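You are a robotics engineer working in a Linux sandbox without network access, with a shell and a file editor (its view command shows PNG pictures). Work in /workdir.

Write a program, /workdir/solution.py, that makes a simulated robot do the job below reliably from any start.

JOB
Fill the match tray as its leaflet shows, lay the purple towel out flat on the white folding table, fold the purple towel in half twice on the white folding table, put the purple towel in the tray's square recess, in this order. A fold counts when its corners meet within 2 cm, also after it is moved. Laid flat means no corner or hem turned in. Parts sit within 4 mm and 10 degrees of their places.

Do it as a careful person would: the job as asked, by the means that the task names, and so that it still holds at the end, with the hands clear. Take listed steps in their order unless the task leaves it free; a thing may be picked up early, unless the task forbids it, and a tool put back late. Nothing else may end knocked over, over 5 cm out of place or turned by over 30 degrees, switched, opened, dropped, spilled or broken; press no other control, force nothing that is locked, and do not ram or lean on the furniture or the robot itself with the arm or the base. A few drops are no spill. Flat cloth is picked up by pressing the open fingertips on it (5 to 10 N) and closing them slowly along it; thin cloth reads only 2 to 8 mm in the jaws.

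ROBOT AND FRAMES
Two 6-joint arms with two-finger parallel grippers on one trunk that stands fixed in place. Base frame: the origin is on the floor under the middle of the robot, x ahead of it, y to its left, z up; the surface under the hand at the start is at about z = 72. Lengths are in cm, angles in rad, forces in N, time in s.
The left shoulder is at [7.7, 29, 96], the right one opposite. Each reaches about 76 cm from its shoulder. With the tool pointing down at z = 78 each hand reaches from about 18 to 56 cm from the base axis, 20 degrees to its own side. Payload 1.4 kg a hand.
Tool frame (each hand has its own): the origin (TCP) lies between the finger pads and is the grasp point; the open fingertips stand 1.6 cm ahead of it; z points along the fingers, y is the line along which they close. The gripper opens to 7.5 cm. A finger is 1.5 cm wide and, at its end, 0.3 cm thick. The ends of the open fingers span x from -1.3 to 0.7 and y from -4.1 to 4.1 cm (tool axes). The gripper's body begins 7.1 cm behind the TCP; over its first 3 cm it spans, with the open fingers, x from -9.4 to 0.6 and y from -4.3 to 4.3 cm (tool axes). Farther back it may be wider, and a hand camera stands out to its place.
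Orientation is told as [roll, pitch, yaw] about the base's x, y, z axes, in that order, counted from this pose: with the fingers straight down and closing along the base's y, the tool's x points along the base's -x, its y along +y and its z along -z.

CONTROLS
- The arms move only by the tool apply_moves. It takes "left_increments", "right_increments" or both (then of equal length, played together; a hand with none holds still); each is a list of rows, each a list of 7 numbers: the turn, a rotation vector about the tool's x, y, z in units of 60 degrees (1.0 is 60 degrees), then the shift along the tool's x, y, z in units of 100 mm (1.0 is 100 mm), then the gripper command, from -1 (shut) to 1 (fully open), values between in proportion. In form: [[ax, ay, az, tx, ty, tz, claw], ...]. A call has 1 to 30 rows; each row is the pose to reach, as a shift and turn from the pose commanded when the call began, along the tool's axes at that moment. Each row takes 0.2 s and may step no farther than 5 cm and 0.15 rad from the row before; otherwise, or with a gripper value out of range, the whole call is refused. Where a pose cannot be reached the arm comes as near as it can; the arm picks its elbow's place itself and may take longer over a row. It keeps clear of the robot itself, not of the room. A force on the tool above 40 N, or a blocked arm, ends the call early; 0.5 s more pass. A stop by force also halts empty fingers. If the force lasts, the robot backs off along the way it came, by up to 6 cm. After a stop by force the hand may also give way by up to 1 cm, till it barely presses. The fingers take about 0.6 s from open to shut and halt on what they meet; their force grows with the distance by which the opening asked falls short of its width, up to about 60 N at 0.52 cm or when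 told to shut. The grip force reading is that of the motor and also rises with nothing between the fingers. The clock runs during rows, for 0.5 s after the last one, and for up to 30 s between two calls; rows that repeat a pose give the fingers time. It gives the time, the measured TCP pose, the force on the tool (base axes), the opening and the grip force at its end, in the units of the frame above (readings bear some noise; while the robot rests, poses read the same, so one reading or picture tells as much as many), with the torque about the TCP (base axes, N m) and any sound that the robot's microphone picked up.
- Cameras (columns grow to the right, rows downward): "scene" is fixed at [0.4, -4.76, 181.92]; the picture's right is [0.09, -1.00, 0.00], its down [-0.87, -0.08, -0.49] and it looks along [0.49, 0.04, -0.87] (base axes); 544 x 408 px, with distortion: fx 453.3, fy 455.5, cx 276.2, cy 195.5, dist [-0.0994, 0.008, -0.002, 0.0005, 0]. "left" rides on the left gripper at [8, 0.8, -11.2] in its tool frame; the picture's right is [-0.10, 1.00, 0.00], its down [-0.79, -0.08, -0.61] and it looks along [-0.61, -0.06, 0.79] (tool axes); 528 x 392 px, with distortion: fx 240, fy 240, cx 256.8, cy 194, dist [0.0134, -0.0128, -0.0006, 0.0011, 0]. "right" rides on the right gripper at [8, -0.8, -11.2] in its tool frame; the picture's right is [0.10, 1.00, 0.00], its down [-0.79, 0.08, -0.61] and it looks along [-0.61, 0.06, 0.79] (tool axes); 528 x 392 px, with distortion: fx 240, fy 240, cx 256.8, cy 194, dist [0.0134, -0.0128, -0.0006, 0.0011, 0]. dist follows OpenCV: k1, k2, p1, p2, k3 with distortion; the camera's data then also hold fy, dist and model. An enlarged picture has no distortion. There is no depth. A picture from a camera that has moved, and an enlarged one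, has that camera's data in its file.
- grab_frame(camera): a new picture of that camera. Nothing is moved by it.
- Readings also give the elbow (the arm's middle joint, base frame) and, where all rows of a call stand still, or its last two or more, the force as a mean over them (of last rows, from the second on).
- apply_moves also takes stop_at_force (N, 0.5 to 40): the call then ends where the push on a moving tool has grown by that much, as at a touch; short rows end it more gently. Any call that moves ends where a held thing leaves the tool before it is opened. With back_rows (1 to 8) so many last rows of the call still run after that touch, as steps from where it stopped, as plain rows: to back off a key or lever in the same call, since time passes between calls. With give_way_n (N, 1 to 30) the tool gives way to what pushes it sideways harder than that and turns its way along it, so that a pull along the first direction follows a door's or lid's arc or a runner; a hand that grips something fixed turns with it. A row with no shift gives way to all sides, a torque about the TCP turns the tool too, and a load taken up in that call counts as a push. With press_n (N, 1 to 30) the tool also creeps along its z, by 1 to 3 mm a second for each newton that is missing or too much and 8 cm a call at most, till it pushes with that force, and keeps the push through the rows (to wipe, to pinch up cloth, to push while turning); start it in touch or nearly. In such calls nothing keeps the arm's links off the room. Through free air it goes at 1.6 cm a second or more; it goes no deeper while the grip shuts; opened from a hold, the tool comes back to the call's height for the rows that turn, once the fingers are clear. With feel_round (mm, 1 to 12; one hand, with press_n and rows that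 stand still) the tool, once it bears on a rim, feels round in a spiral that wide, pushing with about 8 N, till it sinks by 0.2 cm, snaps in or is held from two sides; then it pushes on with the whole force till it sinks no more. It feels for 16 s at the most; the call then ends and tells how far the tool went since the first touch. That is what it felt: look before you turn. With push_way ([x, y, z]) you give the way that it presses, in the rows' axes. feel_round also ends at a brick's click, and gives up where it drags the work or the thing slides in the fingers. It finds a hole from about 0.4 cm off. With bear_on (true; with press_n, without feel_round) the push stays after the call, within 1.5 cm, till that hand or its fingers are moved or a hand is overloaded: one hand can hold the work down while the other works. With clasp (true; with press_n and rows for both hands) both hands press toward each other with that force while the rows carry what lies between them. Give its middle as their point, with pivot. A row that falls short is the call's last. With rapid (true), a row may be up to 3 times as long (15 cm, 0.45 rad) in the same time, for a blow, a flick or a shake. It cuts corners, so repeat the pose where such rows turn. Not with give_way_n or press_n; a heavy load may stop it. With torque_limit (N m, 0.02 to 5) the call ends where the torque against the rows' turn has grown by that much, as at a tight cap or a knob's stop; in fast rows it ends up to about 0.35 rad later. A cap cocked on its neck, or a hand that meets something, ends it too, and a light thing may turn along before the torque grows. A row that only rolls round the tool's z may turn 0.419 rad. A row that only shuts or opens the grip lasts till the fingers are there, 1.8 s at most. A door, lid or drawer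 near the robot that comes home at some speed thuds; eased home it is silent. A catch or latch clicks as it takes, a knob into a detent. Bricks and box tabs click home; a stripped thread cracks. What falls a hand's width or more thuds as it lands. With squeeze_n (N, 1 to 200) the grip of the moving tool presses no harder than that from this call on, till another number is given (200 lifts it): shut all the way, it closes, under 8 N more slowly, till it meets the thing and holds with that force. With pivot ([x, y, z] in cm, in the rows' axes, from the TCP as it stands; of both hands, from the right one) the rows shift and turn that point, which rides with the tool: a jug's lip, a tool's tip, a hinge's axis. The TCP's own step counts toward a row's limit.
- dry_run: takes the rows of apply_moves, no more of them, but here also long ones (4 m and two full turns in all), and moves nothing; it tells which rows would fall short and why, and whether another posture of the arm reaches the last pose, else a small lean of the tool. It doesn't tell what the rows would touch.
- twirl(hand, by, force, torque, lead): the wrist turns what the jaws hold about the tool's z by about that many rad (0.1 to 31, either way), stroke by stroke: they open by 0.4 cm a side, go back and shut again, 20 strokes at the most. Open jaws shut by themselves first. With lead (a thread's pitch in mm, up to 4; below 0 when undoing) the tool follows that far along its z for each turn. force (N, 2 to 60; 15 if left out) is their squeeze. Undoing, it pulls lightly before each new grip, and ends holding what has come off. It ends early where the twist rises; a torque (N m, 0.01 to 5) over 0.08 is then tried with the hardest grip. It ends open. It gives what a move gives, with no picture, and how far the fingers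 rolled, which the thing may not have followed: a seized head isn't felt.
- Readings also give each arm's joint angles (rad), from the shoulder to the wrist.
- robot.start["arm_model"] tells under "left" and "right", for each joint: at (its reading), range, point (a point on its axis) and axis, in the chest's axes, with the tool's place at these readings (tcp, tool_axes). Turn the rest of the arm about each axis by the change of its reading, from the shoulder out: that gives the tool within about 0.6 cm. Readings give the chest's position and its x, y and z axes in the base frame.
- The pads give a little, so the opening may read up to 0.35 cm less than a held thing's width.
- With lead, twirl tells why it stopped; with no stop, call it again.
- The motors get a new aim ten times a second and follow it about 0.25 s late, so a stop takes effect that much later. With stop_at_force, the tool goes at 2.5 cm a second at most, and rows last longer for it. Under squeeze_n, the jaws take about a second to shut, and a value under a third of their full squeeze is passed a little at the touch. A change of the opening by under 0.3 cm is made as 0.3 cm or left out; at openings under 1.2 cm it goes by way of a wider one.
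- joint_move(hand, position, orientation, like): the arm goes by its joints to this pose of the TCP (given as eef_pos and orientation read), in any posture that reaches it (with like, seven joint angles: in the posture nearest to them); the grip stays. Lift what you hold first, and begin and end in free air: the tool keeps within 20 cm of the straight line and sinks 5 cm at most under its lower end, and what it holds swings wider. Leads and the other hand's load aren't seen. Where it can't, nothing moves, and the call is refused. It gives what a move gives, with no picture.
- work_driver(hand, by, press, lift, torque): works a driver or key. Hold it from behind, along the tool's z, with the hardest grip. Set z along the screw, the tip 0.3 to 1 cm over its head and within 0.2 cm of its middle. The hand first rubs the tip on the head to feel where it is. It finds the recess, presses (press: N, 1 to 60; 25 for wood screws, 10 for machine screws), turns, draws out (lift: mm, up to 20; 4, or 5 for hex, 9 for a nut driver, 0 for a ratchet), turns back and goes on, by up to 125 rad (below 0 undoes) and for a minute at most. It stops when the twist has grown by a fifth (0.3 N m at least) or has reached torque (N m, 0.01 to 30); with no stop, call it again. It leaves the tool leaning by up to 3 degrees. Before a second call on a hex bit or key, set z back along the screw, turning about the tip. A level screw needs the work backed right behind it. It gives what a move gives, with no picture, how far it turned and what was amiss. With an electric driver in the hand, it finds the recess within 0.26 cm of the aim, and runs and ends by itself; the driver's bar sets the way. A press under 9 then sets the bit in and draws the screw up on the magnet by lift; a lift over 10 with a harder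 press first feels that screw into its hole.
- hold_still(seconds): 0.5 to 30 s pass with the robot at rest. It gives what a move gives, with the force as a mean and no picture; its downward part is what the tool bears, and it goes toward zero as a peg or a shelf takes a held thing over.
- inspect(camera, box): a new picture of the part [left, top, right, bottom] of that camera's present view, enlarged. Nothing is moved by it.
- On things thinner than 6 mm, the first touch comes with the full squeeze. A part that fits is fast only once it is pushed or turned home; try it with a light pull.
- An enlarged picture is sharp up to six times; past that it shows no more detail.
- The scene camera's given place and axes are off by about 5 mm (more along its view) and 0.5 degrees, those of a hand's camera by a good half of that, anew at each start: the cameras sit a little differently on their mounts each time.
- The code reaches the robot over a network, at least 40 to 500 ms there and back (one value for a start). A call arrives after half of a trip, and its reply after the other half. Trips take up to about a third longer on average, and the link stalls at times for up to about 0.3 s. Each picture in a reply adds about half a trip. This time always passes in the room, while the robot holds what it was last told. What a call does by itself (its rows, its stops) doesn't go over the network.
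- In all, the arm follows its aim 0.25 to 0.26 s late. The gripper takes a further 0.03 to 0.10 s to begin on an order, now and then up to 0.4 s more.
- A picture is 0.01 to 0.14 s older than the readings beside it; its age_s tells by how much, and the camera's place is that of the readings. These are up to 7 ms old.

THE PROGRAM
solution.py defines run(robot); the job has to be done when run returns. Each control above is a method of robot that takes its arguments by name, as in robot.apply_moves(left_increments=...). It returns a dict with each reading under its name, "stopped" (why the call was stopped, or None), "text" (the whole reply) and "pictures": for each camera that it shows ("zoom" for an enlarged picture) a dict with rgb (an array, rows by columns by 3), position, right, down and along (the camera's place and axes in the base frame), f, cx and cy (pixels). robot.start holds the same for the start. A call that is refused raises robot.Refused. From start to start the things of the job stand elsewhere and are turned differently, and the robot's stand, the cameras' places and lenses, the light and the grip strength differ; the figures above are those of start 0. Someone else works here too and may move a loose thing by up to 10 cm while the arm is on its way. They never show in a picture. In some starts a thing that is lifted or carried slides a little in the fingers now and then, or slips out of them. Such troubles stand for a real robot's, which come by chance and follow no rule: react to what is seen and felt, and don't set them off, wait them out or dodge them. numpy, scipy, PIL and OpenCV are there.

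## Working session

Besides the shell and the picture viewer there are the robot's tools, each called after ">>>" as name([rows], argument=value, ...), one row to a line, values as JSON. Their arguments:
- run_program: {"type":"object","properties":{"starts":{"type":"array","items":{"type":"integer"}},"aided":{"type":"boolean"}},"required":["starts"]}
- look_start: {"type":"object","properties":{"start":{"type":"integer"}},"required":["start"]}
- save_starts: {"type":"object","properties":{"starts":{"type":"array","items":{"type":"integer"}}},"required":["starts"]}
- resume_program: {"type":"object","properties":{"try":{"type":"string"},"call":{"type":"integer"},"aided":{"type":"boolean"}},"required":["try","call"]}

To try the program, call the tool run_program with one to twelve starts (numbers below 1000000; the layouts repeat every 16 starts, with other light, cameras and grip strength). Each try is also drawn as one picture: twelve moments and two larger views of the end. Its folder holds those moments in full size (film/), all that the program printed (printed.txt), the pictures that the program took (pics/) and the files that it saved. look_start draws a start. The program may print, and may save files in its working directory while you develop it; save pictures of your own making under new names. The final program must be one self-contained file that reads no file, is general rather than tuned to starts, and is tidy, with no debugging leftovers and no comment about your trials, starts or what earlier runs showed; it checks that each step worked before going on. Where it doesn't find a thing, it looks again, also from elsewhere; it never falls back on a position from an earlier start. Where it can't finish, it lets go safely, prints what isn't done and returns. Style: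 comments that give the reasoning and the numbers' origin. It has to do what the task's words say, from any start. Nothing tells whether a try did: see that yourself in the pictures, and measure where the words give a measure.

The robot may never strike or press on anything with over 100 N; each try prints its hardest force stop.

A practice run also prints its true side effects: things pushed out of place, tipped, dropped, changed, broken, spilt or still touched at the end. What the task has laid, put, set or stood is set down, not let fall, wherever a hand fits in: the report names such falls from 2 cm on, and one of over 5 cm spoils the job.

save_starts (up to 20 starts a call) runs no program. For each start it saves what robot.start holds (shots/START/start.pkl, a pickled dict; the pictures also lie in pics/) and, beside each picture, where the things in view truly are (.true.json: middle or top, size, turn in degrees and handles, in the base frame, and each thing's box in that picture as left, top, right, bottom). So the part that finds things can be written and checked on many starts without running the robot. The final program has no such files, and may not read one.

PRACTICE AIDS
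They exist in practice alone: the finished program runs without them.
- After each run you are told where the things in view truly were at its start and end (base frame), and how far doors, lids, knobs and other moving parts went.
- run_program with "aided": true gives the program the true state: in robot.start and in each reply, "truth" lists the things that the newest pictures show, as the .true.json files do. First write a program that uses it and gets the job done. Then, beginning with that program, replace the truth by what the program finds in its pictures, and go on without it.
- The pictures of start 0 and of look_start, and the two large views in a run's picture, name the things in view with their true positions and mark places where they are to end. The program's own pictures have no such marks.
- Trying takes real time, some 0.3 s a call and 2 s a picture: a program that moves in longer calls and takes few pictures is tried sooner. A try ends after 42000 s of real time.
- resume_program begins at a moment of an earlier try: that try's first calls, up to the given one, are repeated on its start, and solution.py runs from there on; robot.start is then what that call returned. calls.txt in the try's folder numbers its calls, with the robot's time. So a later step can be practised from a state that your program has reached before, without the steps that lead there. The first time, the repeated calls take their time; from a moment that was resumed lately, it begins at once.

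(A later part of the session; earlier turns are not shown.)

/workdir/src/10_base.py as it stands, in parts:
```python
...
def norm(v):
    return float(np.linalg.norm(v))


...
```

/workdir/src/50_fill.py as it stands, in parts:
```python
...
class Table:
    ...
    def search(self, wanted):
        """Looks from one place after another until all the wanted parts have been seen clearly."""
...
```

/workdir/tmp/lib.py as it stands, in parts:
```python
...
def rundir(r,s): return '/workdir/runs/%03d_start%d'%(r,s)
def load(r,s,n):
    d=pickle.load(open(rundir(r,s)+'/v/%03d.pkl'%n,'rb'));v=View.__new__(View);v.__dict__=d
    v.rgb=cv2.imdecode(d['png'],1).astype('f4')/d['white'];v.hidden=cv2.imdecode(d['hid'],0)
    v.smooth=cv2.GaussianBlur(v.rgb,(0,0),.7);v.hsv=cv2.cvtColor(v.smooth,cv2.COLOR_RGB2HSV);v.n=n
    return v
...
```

View /workdir/tmp/a.png

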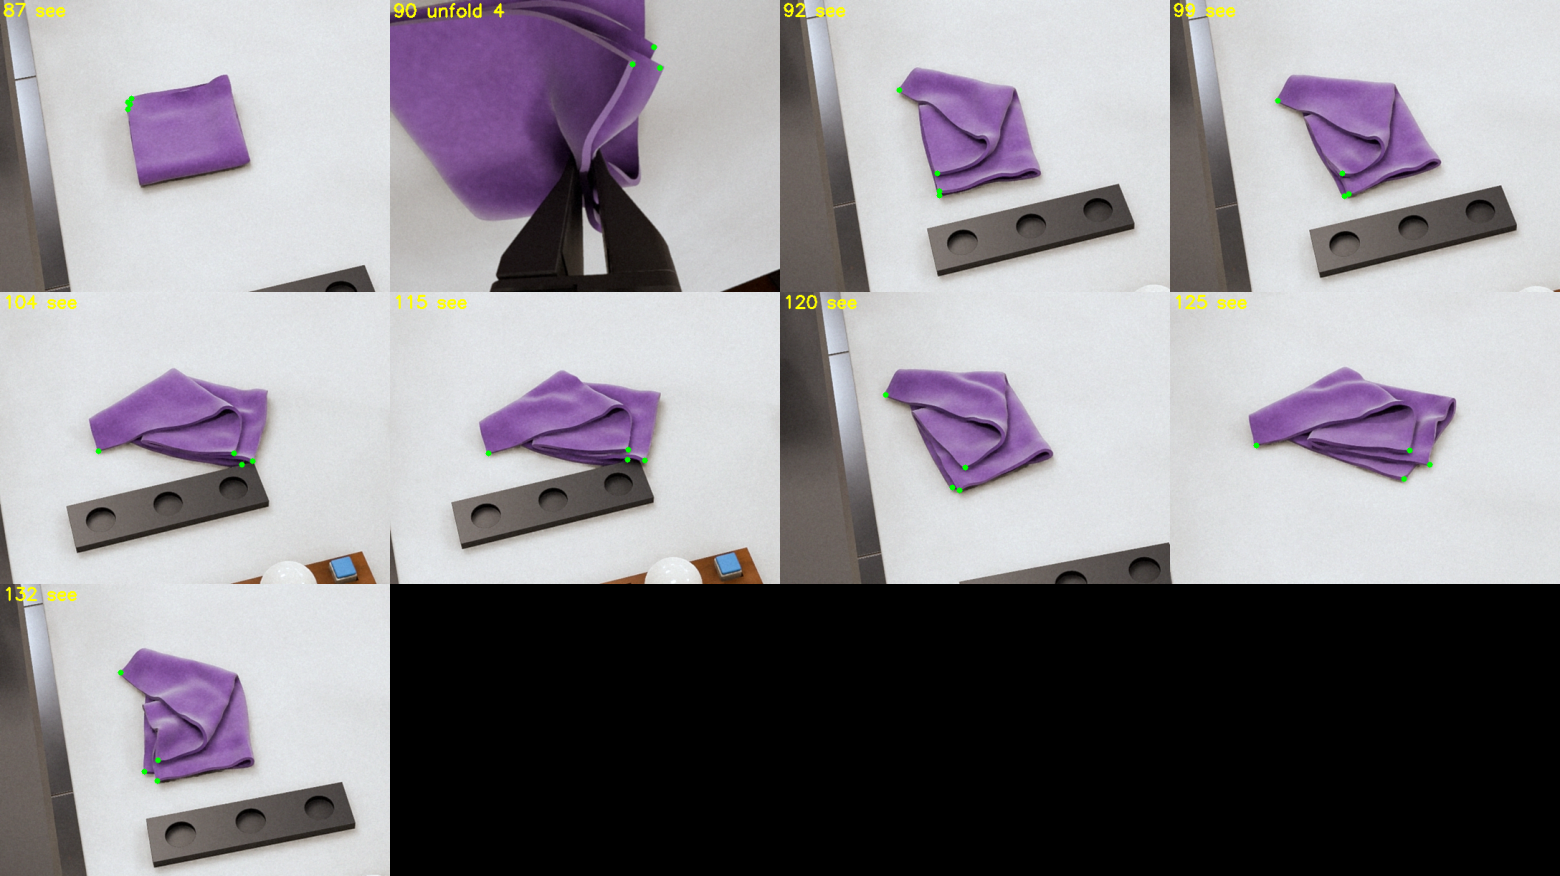

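```bash
cd /workdir && cat > tmp/g6.py <<'EOF'
# every spread: hands used, promise, open share before and after
import re,glob
for d in sorted(glob.glob('/workdir/runs/04[367]_start*/dev.txt')):
    out=[];last=None
    for l in open(d):
        m=re.search(r'\] see folds (\w+) (\w+) \[(.*)\]',l)
        if m: pr=re.findall(r'\(([\d.]+)\)',m[3])
        if 'TRUE open' in l: out.append(l.split('open')[1].split()[0])
        if 'plan_spread' in l and 'cost' in l: out.append('%s(%s)'%('TOW' if l.count("('left'")+l.count("('right'")==1 else 'two',pr[0] if pr else '-'))
        if 'spread RAISED' in l: out[-1]+='!'
        if '] fold True' in l: out.append('F')
        if '] unfold True' in l: out.append('U')
    print(d.split('/')[-2][1:].replace('_start',' '),re.sub(r'(F|U)( [\d.]+ ?(F|U))+',r'\1..\3',' '.join(out)))
EOF
python3 tmp/g6.py
cat > tmp/g7.py <<'EOF'
import pickle,numpy as np,itertools
np.set_printoptions(precision=2,suppress=True,linewidth=200)
F1,F2,_=pickle.load(open('/workdir/tmp/g1.pkl','rb'));S=pickle.load(open('/workdir/tmp/g2.pkl','rb'))
eff=lambda a:np.array([a[0]+a[1],a[1],a[0]-a[1],a[1]])
r1=np.array([np.r_[L,R]-eff(a) for s,a,m,L,R,g in F1]);first=np.array([abs(a-(.05,.45)).max()<.01 for s,a,*_ in F1])
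print('res1 first',r1[first].mean(0),r1[first].std(0),'again',r1[~first].mean(0),r1[~first].std(0))
X=np.array([[1,*R] for s,a,L,R,q,g,h in F2]);
Y=np.array([[*q[0],q[2][0]+a[0],q[1][1]+1.35*a[1],*(q[1]-q[2]-L)] for s,a,L,R,q,g,h in F2])
K=np.zeros((3,6));K[1,0]=.85;K[2,1]=-.9;K[1,2]=.55;r2=Y-X@K;print(np.linalg.lstsq(X,Y,rcond=None)[0].T,'\nres2',r2.mean(0),r2.std(0))
cr=np.array([q-p for n,_,_,_,_,p,q,*_ in S if n[:3]>='046']);print('creep',cr.mean(0).ravel(),cr.std(0).ravel(),np.median(cr,0).ravel())
rs=np.random.RandomState(0);N=20000
e1=r1[first][rs.randint(first.sum(),size=N)]+rs.randn(N,4)*.12;e2=r2[rs.randint(len(r2),size=N)]+rs.randn(N,6)*.07;e3=cr[rs.randint(len(cr),size=N)]+rs.randn(N,3,2)*.07;z=rs.randn(N)
def spread(q): q=np.concatenate([q,q[:,:1]*0],1);return np.linalg.norm(q[:,:,None]-q[:,None],axis=-1).max((1,2))
def sim(a1,a2,e1=e1):
    f=e1+eff(a1);L,R=f[:,:2],f[:,2:];y=np.c_[np.ones(N),R]@K+e2
    by=y[:,3]-1.35*a2[1]+z*.6*max(0,a2[1]-.25);A=np.c_[y[:,2]-a2[0],by-L[:,1]-y[:,5]];B=A+L+y[:,4:]
    pre=np.stack([y[:,:2],B,A],1);return L,R,pre,pre+e3
if __name__=='__main__':
    res=[]
    for a in itertools.product(np.arange(-.55,.1,.15),np.arange(.3,.95,.15),np.arange(0,.7,.15),np.arange(.25,.9,.125)):
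        L,R,pre,post=sim(a[:2],a[2:]);res.append((np.mean((spread(post)<1.85)&(spread(pre)<1.95)&(np.linalg.norm(R,axis=1)<1.9)&(np.linalg.norm(L,axis=1)<1.9)),*a))
    res=np.array(sorted(res,reverse=True));print(res[:12]);print('present',res[(abs(res[:,1:]-(.05,.45,.3,.25))<.01).all(1)])
EOF
timeout 550 python3 tmp/g7.py
```

```text
43 128 0.36 TOW(0.21) 0.52 two(0.52) 0.77 two(0.58) 0.69 two(0.45) 0.8 two(0.24) 0.98 F 0.5 two(0.94) 0.51 two(0.56) 0.51 two(0.62) 0.5 two(0.76) 0.51 two(0.48) 0.48 two(0.59)
43 129 0.35 TOW(0.24) 0.77 two(0.87) 1.0 F..F 0.27
43 131 0.39 two(0.17)! 0.63 two(1.1) 0.57 two(0.52) 0.65 two(1.05) 0.97 two(0.65) 1.0 F..F 0.27 0.27 TOW(0.22) 0.32 TOW(0.17) 0.38 TOW(0.26) 0.33 TOW(0.23)
43 132 0.41 TOW(0.33) 0.63 two(0.79) 0.99 F..F 0.27 0.28
43 133 0.36 TOW(0.24) 0.52 two(0.45) 0.77 two(0.74) 1.0 F..F 0.27 TOW(0.15) 0.27 TOW(0.21) 0.31 TOW(0.17) 0.31 TOW(0.2) 0.32 TOW(0.17)! 0.32 TOW(0.17) 0.39 TOW(0.27) 0.38 TOW(0.26) 0.42 two(0.34)
43 135 0.43 two(0.37)! 0.43 TOW(0.18) 0.62 two(1.06) 0.74 two(0.41) 1.0 F..F 0.27
43 136 0.36 TOW(0.22) 0.52 two(0.3) 0.76 two(0.66) 1.0 F..F 0.28
43 137 0.36 TOW(0.22) 0.53 two(0.34)! 0.53 TOW(0.17) 0.39 two(0.23) 0.68 two(0.23) 1.0 F..F 0.28 TOW(0.22) 0.28 TOW(0.17) 0.28 TOW(0.19) 0.4 two(0.43) 0.96 two(0.93)
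43 138 0.39 TOW(0.21) 0.67 two(0.76) 1.0 F 0.52 two(0.32) 0.51 two(0.99) 0.5 two(0.51) 0.48 two(0.58) 0.48 two(0.37) 0.46 two(0.72) 0.53 two(0.4) 1.0 F..F 0.27 TOW(0.23)
43 139 0.41 TOW(0.28) 0.6 two(0.44) 0.73 two(0.29) 0.9 two(1.08) 1.0 F..F 0.27 0.27 TOW(0.22) 0.5 two(0.94) 0.47 two(0.58) 0.52 two(0.79) 0.49 two(0.46) 0.54 two(0.59) 1.0 F..F 0.27 TOW(0.22)
43 140 0.36 TOW(0.19) 0.52 two(0.38) 0.99 F..F 0.27
43 143 0.36 TOW(0.21) 0.53 two(0.32) 0.75 two(0.62)! 0.32 two(0.39)! 0.32 two(0.12)! 0.32 TOW(0.32) 0.3 TOW(0.11) 0.33 two(0.29) 0.49 two(0.46)! 0.49 two(0.24) 0.57 two(0.57)
46 144 0.36 TOW(0.22) 0.53 two(0.53) 0.64 two(0.23) 0.96 two(1.18)! 0.56 two(1.14) 1.0 two(0.88) 1.0 two(0.73) 0.99 two(0.63) 1.0 two(0.5)
46 147 
46 148 0.41 TOW(0.34) 0.63 two(0.71)! 0.64 two(0.16) 0.99 F..F 0.27
46 149 0.36 TOW(0.22) 0.53 two(0.37) 0.77 two(0.64) 1.0 F..F 0.27
46 150 0.39 two(0.14)! 0.39 TOW(0.05) 0.72 two(1.0) 1.0 F..F 0.27
46 152 0.36 TOW(0.21) 0.54 two(0.3) 0.67 two(0.31) 0.98 F..F 0.27
46 154 0.39 TOW(0.26) 0.67 two(0.43) 1.0 F..F 0.27
46 156 
46 157 0.39 TOW(0.18) 0.59 two(0.68) 1.0 F..F 0.27
46 158 0.39 two(0.19) 0.74 two(0.25) 0.94 two(0.77) 1.0 F..U 0.95 two(0.58) 1.0 F..F 0.27
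46 159 0.36 TOW(0.24) 0.52 two(0.32) 0.86 two(0.81) 1.0 F..U 1.0
46 160 0.36 TOW(0.2) 0.53 two(0.24) 0.79 two(0.78) 1.0 F..U 1.0 1.0 F..F 0.27 two(0.22)!
47 176 0.36 TOW(0.21) 0.52 two(0.42) 0.83 two(1.09) 1.0 F..U 1.0
47 177 0.35 TOW(0.27) 0.7 two(1.01) 1.0 F..U 0.36 TOW(0.33)! 0.36 TOW(0.19) 0.36 TOW(0.17)! 0.35 TOW(0.29)! 0.37 TOW(0.15) 0.38 TOW(0.26) 0.36 two(0.28)
47 179 0.39 two(0.14) 1.0 F..F 0.26 0.26 U..U 0.53 two(0.91) 0.61 two(0.53)
47 180 0.41 TOW(0.32) 0.62 two(0.3) 0.79 two(0.32) 1.0 F..F 0.27
47 181 0.36 TOW(0.23) 0.53 two(0.47) 0.79 two(0.74) 1.0 F..F 0.27
47 183 0.43 two(0.35)! 0.43 TOW(0.16) 0.6 two(0.7) 0.85 two(0.59) 1.0 F..F 0.27
47 185 0.36 TOW(0.2) 0.53 two(0.31) 0.76 two(0.55) 0.72 two(0.41) 0.7 two(0.45) 1.0 F..F 0.27 0.27
47 187 0.41 TOW(0.27) 0.61 two(0.44) 0.8 two(0.35) 0.87 two(0.84) 1.0 F..U
47 188 0.36 TOW(0.2) 0.52 two(0.49) 0.74 two(0.44) 0.71 two(0.39) 0.97 two(0.65) 1.0 F..F 0.26
47 189 0.39 TOW(0.17) 0.55 two(1.04) 0.81 two(1.08) 1.0 F..U 1.0 two(1.03) 1.0 F..F 0.27
47 190 0.39 two(0.14) 0.92 two(1.04)! 0.92 two(0.32)! 0.92 two(0.14) 0.96 two(0.91) 1.0 1.0 1.0 F..F 0.27 0.27 U..F 0.27
47 191 0.36 TOW(0.21) 0.52 two(0.37) 0.78 two(0.71) 0.98 F..F 0.27
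res1 first [-0.18 -0.38  0.28  0.33] [0.42 0.53 0.41 0.28] again [ 0.32 -0.27  0.47  0.43] [0.49 0.21 0.46 0.33]
[[ 0.07  0.92  0.03]
 [ 1.62  0.14 -0.71]
 [ 0.3   0.59 -0.13]
 [ 1.57  0.09 -0.22]
 [ 0.01  0.08  0.03]
 [-0.02  0.02  0.06]] 
res2 [0.07 1.74 0.18 1.36 0.01 0.03] [0.15 0.29 0.18 0.27 0.07 0.07]
creep [ 0.46  0.34  0.44  0.45  0.29 -0.32] [0.25 0.17 0.26 0.38 0.28 0.39] [ 0.46  0.37  0.41  0.4   0.24 -0.41]
[[ 0.58 -0.4   0.45  0.15  0.5 ]
 [ 0.58 -0.4   0.45  0.15  0.38]
 [ 0.57 -0.25  0.45  0.3   0.38]
 [ 0.57 -0.4   0.45  0.    0.5 ]
 [ 0.57 -0.4   0.45  0.    0.38]
 [ 0.57 -0.25  0.45  0.3   0.5 ]
 [ 0.57 -0.25  0.45  0.15  0.5 ]
 [ 0.57 -0.25  0.45  0.15  0.38]
 [ 0.57 -0.4   0.45  0.3   0.5 ]
 [ 0.57 -0.4   0.45  0.3   0.38]
 [ 0.57 -0.25  0.45  0.45  0.38]
 [ 0.56 -0.25  0.45  0.45  0.5 ]]
present [[0.47 0.05 0.45 0.3  0.25]]
```

```bash
cd /workdir && sed -n '1,/find_site/p' runs/047_start187/dev.txt | grep -vE "pfit|push|fit q|fingertips|adjust" | cut -c1-260 | sed -n '1,200p' | grep -n "" | awk 'NR>=18' | head -90
```

```text
18:[ 145.5  501 p30] sight_seat foot off [-0.12 -0.6   1.44] true [-0.04 -0.33  1.59] lean [10.06  9.66]
19:[ 162.6  584 p30] seat_in_pocket True foot z -1.164 F [0.1 0.4 5.4]
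20:[ 165.2  597 p31] check_seated True true off [ 0.   -0.   -0.05] 0
21:[ 165.2  597 p31] plan green chalk cost 5.615 right take yaw/tilt 56.726 -20.0 [28.   11.   73.35] put -28.217 -20.0
22:[ 171.3  617 p32] close_look False [15.83 -3.69 73.35] vs truth [-0.27 -0.29  0.05]
23:[ 171.3  617 p32] take_part None gap 4.91
24:[ 171.3  618 p32] plan green chalk cost 7.462 left take yaw/tilt -3.083 -38.0 [34.   11.   73.35] put 55.67 -38.0
25:[ 188.0  668 p34] close_look True [15.71 -3.21 73.35] vs truth [-0.39  0.19  0.05]
26:[ 196.9  695 p34] take_part [-0.41 -0.    1.74] gap 2.31
27:[ 206.8  728 p34] plan green chalk cost 0.62 right take yaw/tilt 55.587 8.0 seat put 90.025 8.0
28:[ 219.8  771 p36] close_look True [34.14 11.33 73.35] vs truth [-0.16 -0.07  0.05]
29:[ 228.3  797 p36] take_part [ 0.01 -0.    1.79] gap 2.31
30:[ 234.4  830 p38] sight_seat foot off [0.55 0.57 1.49] true [0.73 0.73 1.39] lean [-9.68 -9.69]
31:[ 251.2  920 p38] seat_in_pocket False foot z -0.024 F [-0.7 -0.9  4.7]
32:[ 255.1  943 p40] sight_seat foot off [1.04 0.6  1.64] true [1.33 0.83 1.59] lean [-9.78 -9.59]
33:[ 272.1 1027 p40] seat_in_pocket False foot z -0.016 F [-0.6 -0.4  4.3]
34:[ 275.8 1046 p42] sight_seat foot off [0.08 0.35 1.65] true [0.33 0.43 1.59] lean [-9.85 -9.9 ]
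35:[ 292.7 1129 p42] seat_in_pocket False foot z -0.049 F [-2.1 -0.1  3.6]
36:[ 296.5 1149 p44] sight_seat foot off [0.61 0.56 1.6 ] true [0.83 0.73 1.49] lean [-9.91 -9.73]
37:[ 313.4 1231 p44] seat_in_pocket False foot z 0.008 F [ 0.3 -0.7  3.7]
38:[ 322.4 1275 p44] plan green chalk cost 0.848 right take yaw/tilt -34.538 8.0 seat put 89.954 8.0
39:[ 328.7 1297 p46] close_look True [34.18 11.69 73.35] vs truth [-0.22  0.19  0.05]
40:[ 337.3 1323 p46] take_part [-0.08  0.    1.78] gap 2.31
41:[ 346.5 1368 p48] sight_seat foot off [0.51 0.6  1.48] true [0.83 0.73 1.39] lean [-9.57 -9.76]
42:[ 363.1 1458 p48] seat_in_pocket False foot z 0.058 F [-1.9  0.5  4.6]
43:[ 366.9 1478 p50] sight_seat foot off [1.14 0.68 1.69] true [1.43 0.83 1.49] lean [-9.89 -9.66]
44:[ 383.8 1554 p50] seat_in_pocket False foot z 0.039 F [-1.1 -1.1  2.9]
45:[ 387.9 1575 p52] sight_seat foot off [0.22 0.29 1.6 ] true [0.43 0.42 1.49] lean [-9.94 -9.51]
46:[ 404.8 1665 p52] seat_in_pocket False foot z 0.097 F [1.7 0.8 5.6]
47:[ 408.5 1686 p54] sight_seat foot off [0.63 0.46 1.68] true [0.93 0.53 1.59] lean [-9.84 -9.72]
48:[ 425.5 1782 p54] seat_in_pocket False foot z 0.084 F [2.4 0.2 7.2]
49:[ 437.5 1835 p54] plan green chalk cost 0.925 right take yaw/tilt 55.41 15.0 seat put 89.813 15.0
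50:[ 443.8 1858 p56] close_look True [34.37 11.52 73.35] vs truth [-0.13 -0.08  0.05]
51:[ 449.9 1879 p56] take_part [ 0.32 -0.    1.87] gap 2.31
52:[ 456.1 1908 p58] sight_seat foot off [-0.2  -0.48  1.46] true [ 0.07 -0.42  1.59] lean [9.95 9.52]
53:[ 473.4 2005 p58] seat_in_pocket True foot z -1.466 F [-1.4 -0.4  1.5]
54:[ 476.0 2019 p59] check_seated False true off [ 0.1  -0.   -0.05] 0
55:[ 480.5 2034 p60] check_seated True true off [ 0.1  -0.   -0.05] 0
56:[ 480.5 2034 p60] plan timer cost 0.352 right take yaw/tilt 45.0 8.0 seat put 59.886 8.0
57:[ 484.5 2049 p61] close_look False [30.14 -6.36 74.5 ] vs truth [-0.86 -0.66  1.3 ]
58:[ 484.5 2049 p61] take_part None gap 4.0
59:[ 484.5 2049 p61] plan timer cost 0.347 right take yaw/tilt 45.0 8.0 seat put 59.886 8.0
60:[ 487.9 2064 p63] close_look False [30.9  -5.81 73.14] vs truth [-0.1  -0.11 -0.06]
61:[ 487.9 2064 p63] take_part None gap 4.0
62:[ 487.9 2064 p63] plan_standing timer [30.9  -5.81 73.14] [ 1.    0.06 -0.  ] ('left', array([32.48, -5.72, 73.77]), (3, 8), array([27.21, 12.63, 73.77]), (-120, 8))
63:[ 524.3 2200 p63] stand_up {'name': 'sand shot timer', 'centre': [28.2, 13.9, 73.2], 'size': [2.4, 2.4, 5.0], 'yaw': -30.0, 'tilt': 90, 'foot_top_z': [71.5, 74.9]}
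64:[ 534.7 2233 p65] search [('timer', np.float64(0.82), 20.2)]
65:[ 534.7 2233 p65] plan timer cost 1.647 right take yaw/tilt -30.0 8.0 seat put 59.886 8.0
66:[ 542.0 2252 p67] close_look False None vs truth None
67:[ 542.0 2252 p67] take_part None gap 4.0
68:[ 570.1 2330 p71] search [('timer', np.float64(0.81), 1.3)]
69:[ 570.1 2330 p71] plan timer cost 0.359 right take yaw/tilt 60.0 8.0 seat put 59.886 8.0
70:[ 573.6 2343 p73] close_look False [28.14 13.88 73.14] vs truth [-0.06 -0.02 -0.06]
71:[ 573.6 2343 p73] take_part None gap 4.03
72:[ 573.6 2343 p73] plan_standing timer [28.14 13.88 73.14] [ 0.51  0.86 -0.  ] ('left', array([29.09, 15.5 , 73.69]), (-120, 45), array([37.25, 20.25, 76.42]), (45, -39))
73:[ 619.5 2483 p73] stand_up {'name': 'sand shot timer', 'centre': [37.9, 20.4, 74.5], 'size': [2.4, 2.4, 5.0], 'yaw': 180.0, 'tilt': 0, 'foot_top_z': [72.0, 77.0]}
74:[ 623.9 2498 p75] search [('timer', np.float64(0.86), 0.1)]
75:[ 623.9 2498 p75] plan timer cost 2.959 right take yaw/tilt 60.0 28.0 seat put 44.886 28.0
76:[ 633.5 2529 p77] close_look True [37.83 20.44 74.5 ] vs truth [-0.07  0.04  0.  ]
77:[ 642.2 2550 p77] take_part [0.96 0.   2.29] gap 2.3
78:[ 648.8 2576 p79] sight_seat foot off [-0.46 -0.74  1.41] true [-0.23 -0.82  1.37] lean [9.9  9.59]
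79:[ 662.6 2640 p79] seat_in_pocket True foot z -1.403 F [-1.8  0.1  1.3]
80:[ 665.1 2649 p80] check_seated True true off [-0.1 -0.   0. ] 0
81:[ 665.1 2649 p80] plan pick cost 0.772 right take yaw/tilt 30.0 15.0 seat put 90.005 15.0
82:[ 668.9 2664 p82] close_look True [50.78 -6.02 74.1 ] vs truth [-0.02  0.08  0.  ]
83:[ 677.6 2691 p82] take_part [-0.08 -0.    1.68] gap 1.55
84:[ 683.6 2719 p84] sight_seat foot off [0.18 0.78 1.63] true [0.5  0.6  1.66] lean [ -0.   -13.73]
85:[ 698.4 2802 p84] seat_in_pocket True foot z -1.447 F [ 0.6 -0.4  3.1]
86:[ 701.0 2814 p85] check_seated True true off [ 0.1 -0.1  0. ] 0
87:[ 701.0 2814 p85] plan shaper cost 0.374 right take yaw/tilt 45.0 8.0 seat put -45.153 8.0
88:[ 705.6 2831 p87] close_look True [43.58  0.22 73.5 ] vs truth [-0.02  0.02  0.  ]
89:[ 714.1 2856 p87] take_part [-0.01 -0.    1.5 ] gap 2.67
90:[ 722.2 2893 p89] sight_seat foot off [-0.12  0.16  1.6 ] true [-0.35  0.44  1.44] lean [ 9.59 -9.28]
91:[ 737.8 2969 p89] seat_in_pocket True foot z -1.301 F [-0.6  0.9  6.2]
92:[ 740.4 2981 p90] check_seated True true off [-0.  0.  0.] 0
93:[ 783.4 3084 p94] find_site [41. 23. 72.] -8.0
```

```bash
cd /workdir && python3 - <<'EOF'
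exec(open('/workdir/tmp/lib.py').read())
old=None
for n in range(0,62):
    d=pickle.load(open(rundir(47,187)+'/v/%03d.pkl'%n,'rb'));T=d['truth']
    now=[(T[k]['centre'],T[k].get('tilt')) for k in('sand shot timer','green match chalk') if k in T]
    if now!=old: print(n,d['time'],d['tag'],d['cam'],now)
    old=now
EOF
sed -n '1,/find_site/p' runs/047_start187/dev.txt | grep -vE "pfit|push|fit q|fingertips|adjust" | cut -c1-200 | head -18; sed -n '/^def take_part/,/^def sight_seat/p;/^def fetch/,$p' src/50_fill.py
```

```text
0 0.0 calibrate scene [([31.4, -3.3, 74.5], 0), ([21.9, -3.7, 73.3], 0)]
31 171.3 close_look right [([31.4, -3.3, 74.5], 0), ([16.1, -3.4, 73.3], 0)]
34 219.8 close_look right [([31.0, -5.7, 73.2], 90), ([34.3, 11.4, 73.3], 0)]
36 232.1 update_tray right [([31.0, -5.7, 73.2], 90), ([48.8, -15.5, 83.1], 0)]
37 234.4 sight_seat right [([31.0, -5.7, 73.2], 90), ([48.8, -15.3, 76.5], 14)]
38 252.6 update_tray right [([31.0, -5.7, 73.2], 90), ([48.6, -15.4, 83.1], 0)]
39 255.1 sight_seat right [([31.0, -5.7, 73.2], 90), ([49.4, -15.2, 76.7], 14)]
40 273.5 update_tray right [([31.0, -5.7, 73.2], 90), ([48.6, -15.6, 83.0], 0)]
41 275.8 sight_seat right [([31.0, -5.7, 73.2], 90), ([48.4, -15.6, 76.7], 14)]
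42 294.1 update_tray right [([31.0, -5.7, 73.2], 90), ([48.7, -15.6, 83.0], 0)]
43 296.5 sight_seat right [([31.0, -5.7, 73.2], 90), ([48.9, -15.3, 76.6], 14)]
44 328.7 close_look right [([31.0, -5.7, 73.2], 90), ([34.4, 11.5, 73.3], 0)]
46 344.2 update_tray right [([31.0, -5.7, 73.2], 90), ([48.5, -15.4, 83.1], 1)]
47 346.5 sight_seat right [([31.0, -5.7, 73.2], 90), ([48.9, -15.3, 76.5], 13)]
48 364.6 update_tray right [([31.0, -5.7, 73.2], 90), ([48.6, -15.4, 83.1], 0)]
49 366.9 sight_seat right [([31.0, -5.7, 73.2], 90), ([49.5, -15.2, 76.6], 13)]
50 385.5 update_tray right [([31.0, -5.7, 73.2], 90), ([48.8, -15.4, 83.2], 0)]
51 387.9 sight_seat right [([31.0, -5.7, 73.2], 90), ([48.5, -15.6, 76.6], 13)]
52 406.2 update_tray right [([31.0, -5.7, 73.2], 90), ([48.7, -15.5, 83.4], 0)]
53 408.5 sight_seat right [([31.0, -5.7, 73.2], 90), ([49.0, -15.5, 76.7], 13)]
54 443.8 close_look right [([31.0, -5.7, 73.2], 90), ([34.5, 11.6, 73.3], 0)]
56 453.5 update_tray right [([31.0, -5.7, 73.2], 90), ([48.4, -15.9, 83.2], 0)]
57 456.1 sight_seat right [([31.0, -5.7, 73.2], 90), ([48.6, -16.0, 76.7], 13)]
58 476.0 carry_part right [([31.0, -5.7, 73.2], 90), ([48.4, -15.8, 73.7], 0)]
[  54.6  184 p14] search [('white ball', np.float64(0.74), 0.3), ('red ball', np.float64(0.97), 0.1), ('yellow ball', np.float64(0.93), 0.3), ('blue chalk', np.float64(0.78), 0.1), ('green chalk', np.
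[  54.6  184 p14] plan white ball cost 0.361 right take yaw/tilt 15.0 8.0 seat put 30.002 8.0
[  63.1  212 p16] close_look True [35.92  2.87 75.7 ] vs truth [-0.18  0.07 -0.1 ]
[  70.8  234 p16] take_part [-0.22 -0.    0.44] gap 6.07
[  79.5  270 p18] check_seated True true off [ 0.   -0.   -0.05] 1
[  79.5  273 p18] plan fmt error TypeError("'NoneType' object is not subscriptable")
[  79.5  273 p18] plan yellow ball cost 0.544 right take yaw/tilt 60.0 8.0 seat put -0.075 8.0
[  86.2  296 p20] close_look True [28.11  3.04 75.21] vs truth [ 0.01  0.04 -0.59]
[  92.5  315 p20] take_part [-0.36  0.    0.49] gap 6.05
[ 102.7  354 p22] check_seated True true off [ 0.    0.   -0.05] 25
[ 102.7  354 p22] plan red ball cost 2.957 right take yaw/tilt 48.299 -18.725 seat put 74.816 8.0
[ 107.8  372 p24] close_look True [19.76  2.9  75.7 ] vs truth [-0.34 -0.2  -0.1 ]
[ 116.5  395 p24] take_part [-0.23  0.    0.58] gap 6.07
[ 126.5  434 p26] check_seated True true off [ 0.    0.   -0.05] 33
[ 126.5  434 p26] plan blue chalk cost 1.796 right take yaw/tilt 51.533 22.0 seat put 89.848 22.0
[ 131.1  451 p28] close_look True [41.65 13.37 73.35] vs truth [-0.05 -0.03  0.05]
[ 139.7  476 p28] take_part [-0.09 -0.    1.74] gap 2.31
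[ 145.5  501 p30] sight_seat foot off [-0.12 -0.6   1.44] true [-0.04 -0.33  1.59] lean [10.06  9.66]
def take_part(table, arm, part, R):
    """Picks a part up. Returns its pose in the tool's axes, or None if it has to be looked for again."""
    rig, hover, opening, before = table.rig, hover_for(part, R), jaws_for(part, part.axes, R), part.axes
    if rig.go(arm, hand_for(part, part.centre, R) + hover, R, opening) or not close_look(table, arm, part):
        return None
    if part.square:
        turn = wrap(heading(part.axes[:, 0]) - heading(before[:, 0]), math.pi / 2)
        if abs(turn) > 12 * DEG:
            return None
        R = rot([0, 0, turn]) @ R
    p = hand_for(part, part.centre, R)
    if rig.move({arm: arm.path((p + 0.7 * hover, R), (p, R), step=1.3, rows=2)}):
        return None
    rig.settle(arm, p, R)
    p, R, _ = arm.pose
    hold = (part.centre - p) @ R * [1, 0, 1], R.T @ part.axes
    rig.grip({arm: 0.0}, 2, squeeze_n=SQUEEZE)
    if not holding(arm, part) or rig.move({arm: arm.path((p + 0.4 * hover, R), step=1.0)}) or not holding(arm, part):
        let_go(rig, arm, opening, hover)
        return None
    return hold


def holding(arm, part):
    """Whether the jaws are as far apart as the part is wide; the pads give by up to 3.5 mm."""
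    return 2 * part.half - 0.5 < arm.gap < 2 * part.half * (1.42 if part.square else 1) + 0.3


def let_go(rig, arm, opening, step):
    rig.grip({arm: opening})
    p, R, _ = arm.pose
    rig.move({arm: arm.path((p + step, R), step=1.6)})
    rig.renew(arm)


def upright(part, hold, R, axes):
    """The tool's axes, turned a little so that the held part stands upright and, if square, square to these axes."""
    if part.ball:
        return R
    R = rot(np.cross(R @ hold[1][:, 2], UP)) @ R
    if part.square:
        R = rot([0, 0, wrap(heading(axes[:, 0]) - heading(R @ hold[1][:, 0]), math.pi / 2)]) @ R
    return R


def sight_seat(table, arm, part, hold):
def fetch(table, part):
    """One attempt to bring a part nearer to its seat. Returns False if there is none to make."""
    for _ in range(2):
        if part.centre is None:
            table.search([part])
        if part.centre is None:
            part.refuted.clear()
    if part.centre is None:
        return False
    if part.axes[2, 2] < 0.5:
        move = plan_standing(table, part)
        if move:
            stand_up(table, part, *move)
    elif move := plan(table, part):
        carry_part(table, part, *move[1:])
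    return bool(move)


def carry_part(table, part, arm, R_take, R_put, place):
    """Picks a part up and seats it or, given a place, stands it there. One that won't go in is put back."""
    rig = table.rig
    hold = take_part(table, arm, part, R_take)
    if hold is None:
        return
    if place is not None:
        set_down(table, arm, part, hold, place, R_put)
        return
    origin = part.centre
    try:
        for miss in (0, 0), (-0.5, 0.25), (0.45, -0.25), (0, 0):
            rig.go(arm, at(hand_for(part, part.seat(table.tray), R_put), 85.0), R_put)
            if not holding(arm, part):
                break
            p, R, _ = arm.pose
            part.centre, part.axes = p + R @ hold[0], R @ hold[1]
            table.update_tray(arm, [part])
            if seat_ball(table, arm, part, hold, R_put) if part.ball else seat_in_pocket(table, arm, part, hold, R_put, miss):
                let_go(rig, arm, min(OPEN, arm.gap + 1.0), 1.2 * hover_for(part, R_put))
                seat = part.seat(table.tray)
                for view in itertools.chain([rig.look(arm, [seat], 6.0)], table.views_of(seat, 30, 12)):
                    if check_seated(table, view, part):
                        break
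                break
    finally:
        if arm.opening == 0 and holding(arm, part):
            set_down(table, arm, part, hold, origin, R_take)
        elif not part.seated:
            part.centre, part.likeness = None, 0.0


def fill_tray(table):
    """Goes through the leaflet's steps. Within a step, a part that its neighbour shuts in waits for that neighbour."""
    table.search(table.parts)
    for step in table.parts[:3], table.parts[3:5], table.parts[5:]:
        impasses = 0
        for _ in range(6 * len(step)):
            if all(part.seated for part in step) or impasses > 2:
                break
            if not any(fetch(table, part) for part in step if not part.seated):
                # Something may have been mistaken or moved since, so all that is still on the table is looked for anew.
                impasses += 1
                loose = [part for part in table.parts if not part.seated]
                for part in loose:
                    part.centre, part.likeness = None, 0.0
                table.search(loose)
        for part in step:
            if not part.seated:
                raise Trouble(f'the {part.name} is not in its place')
```

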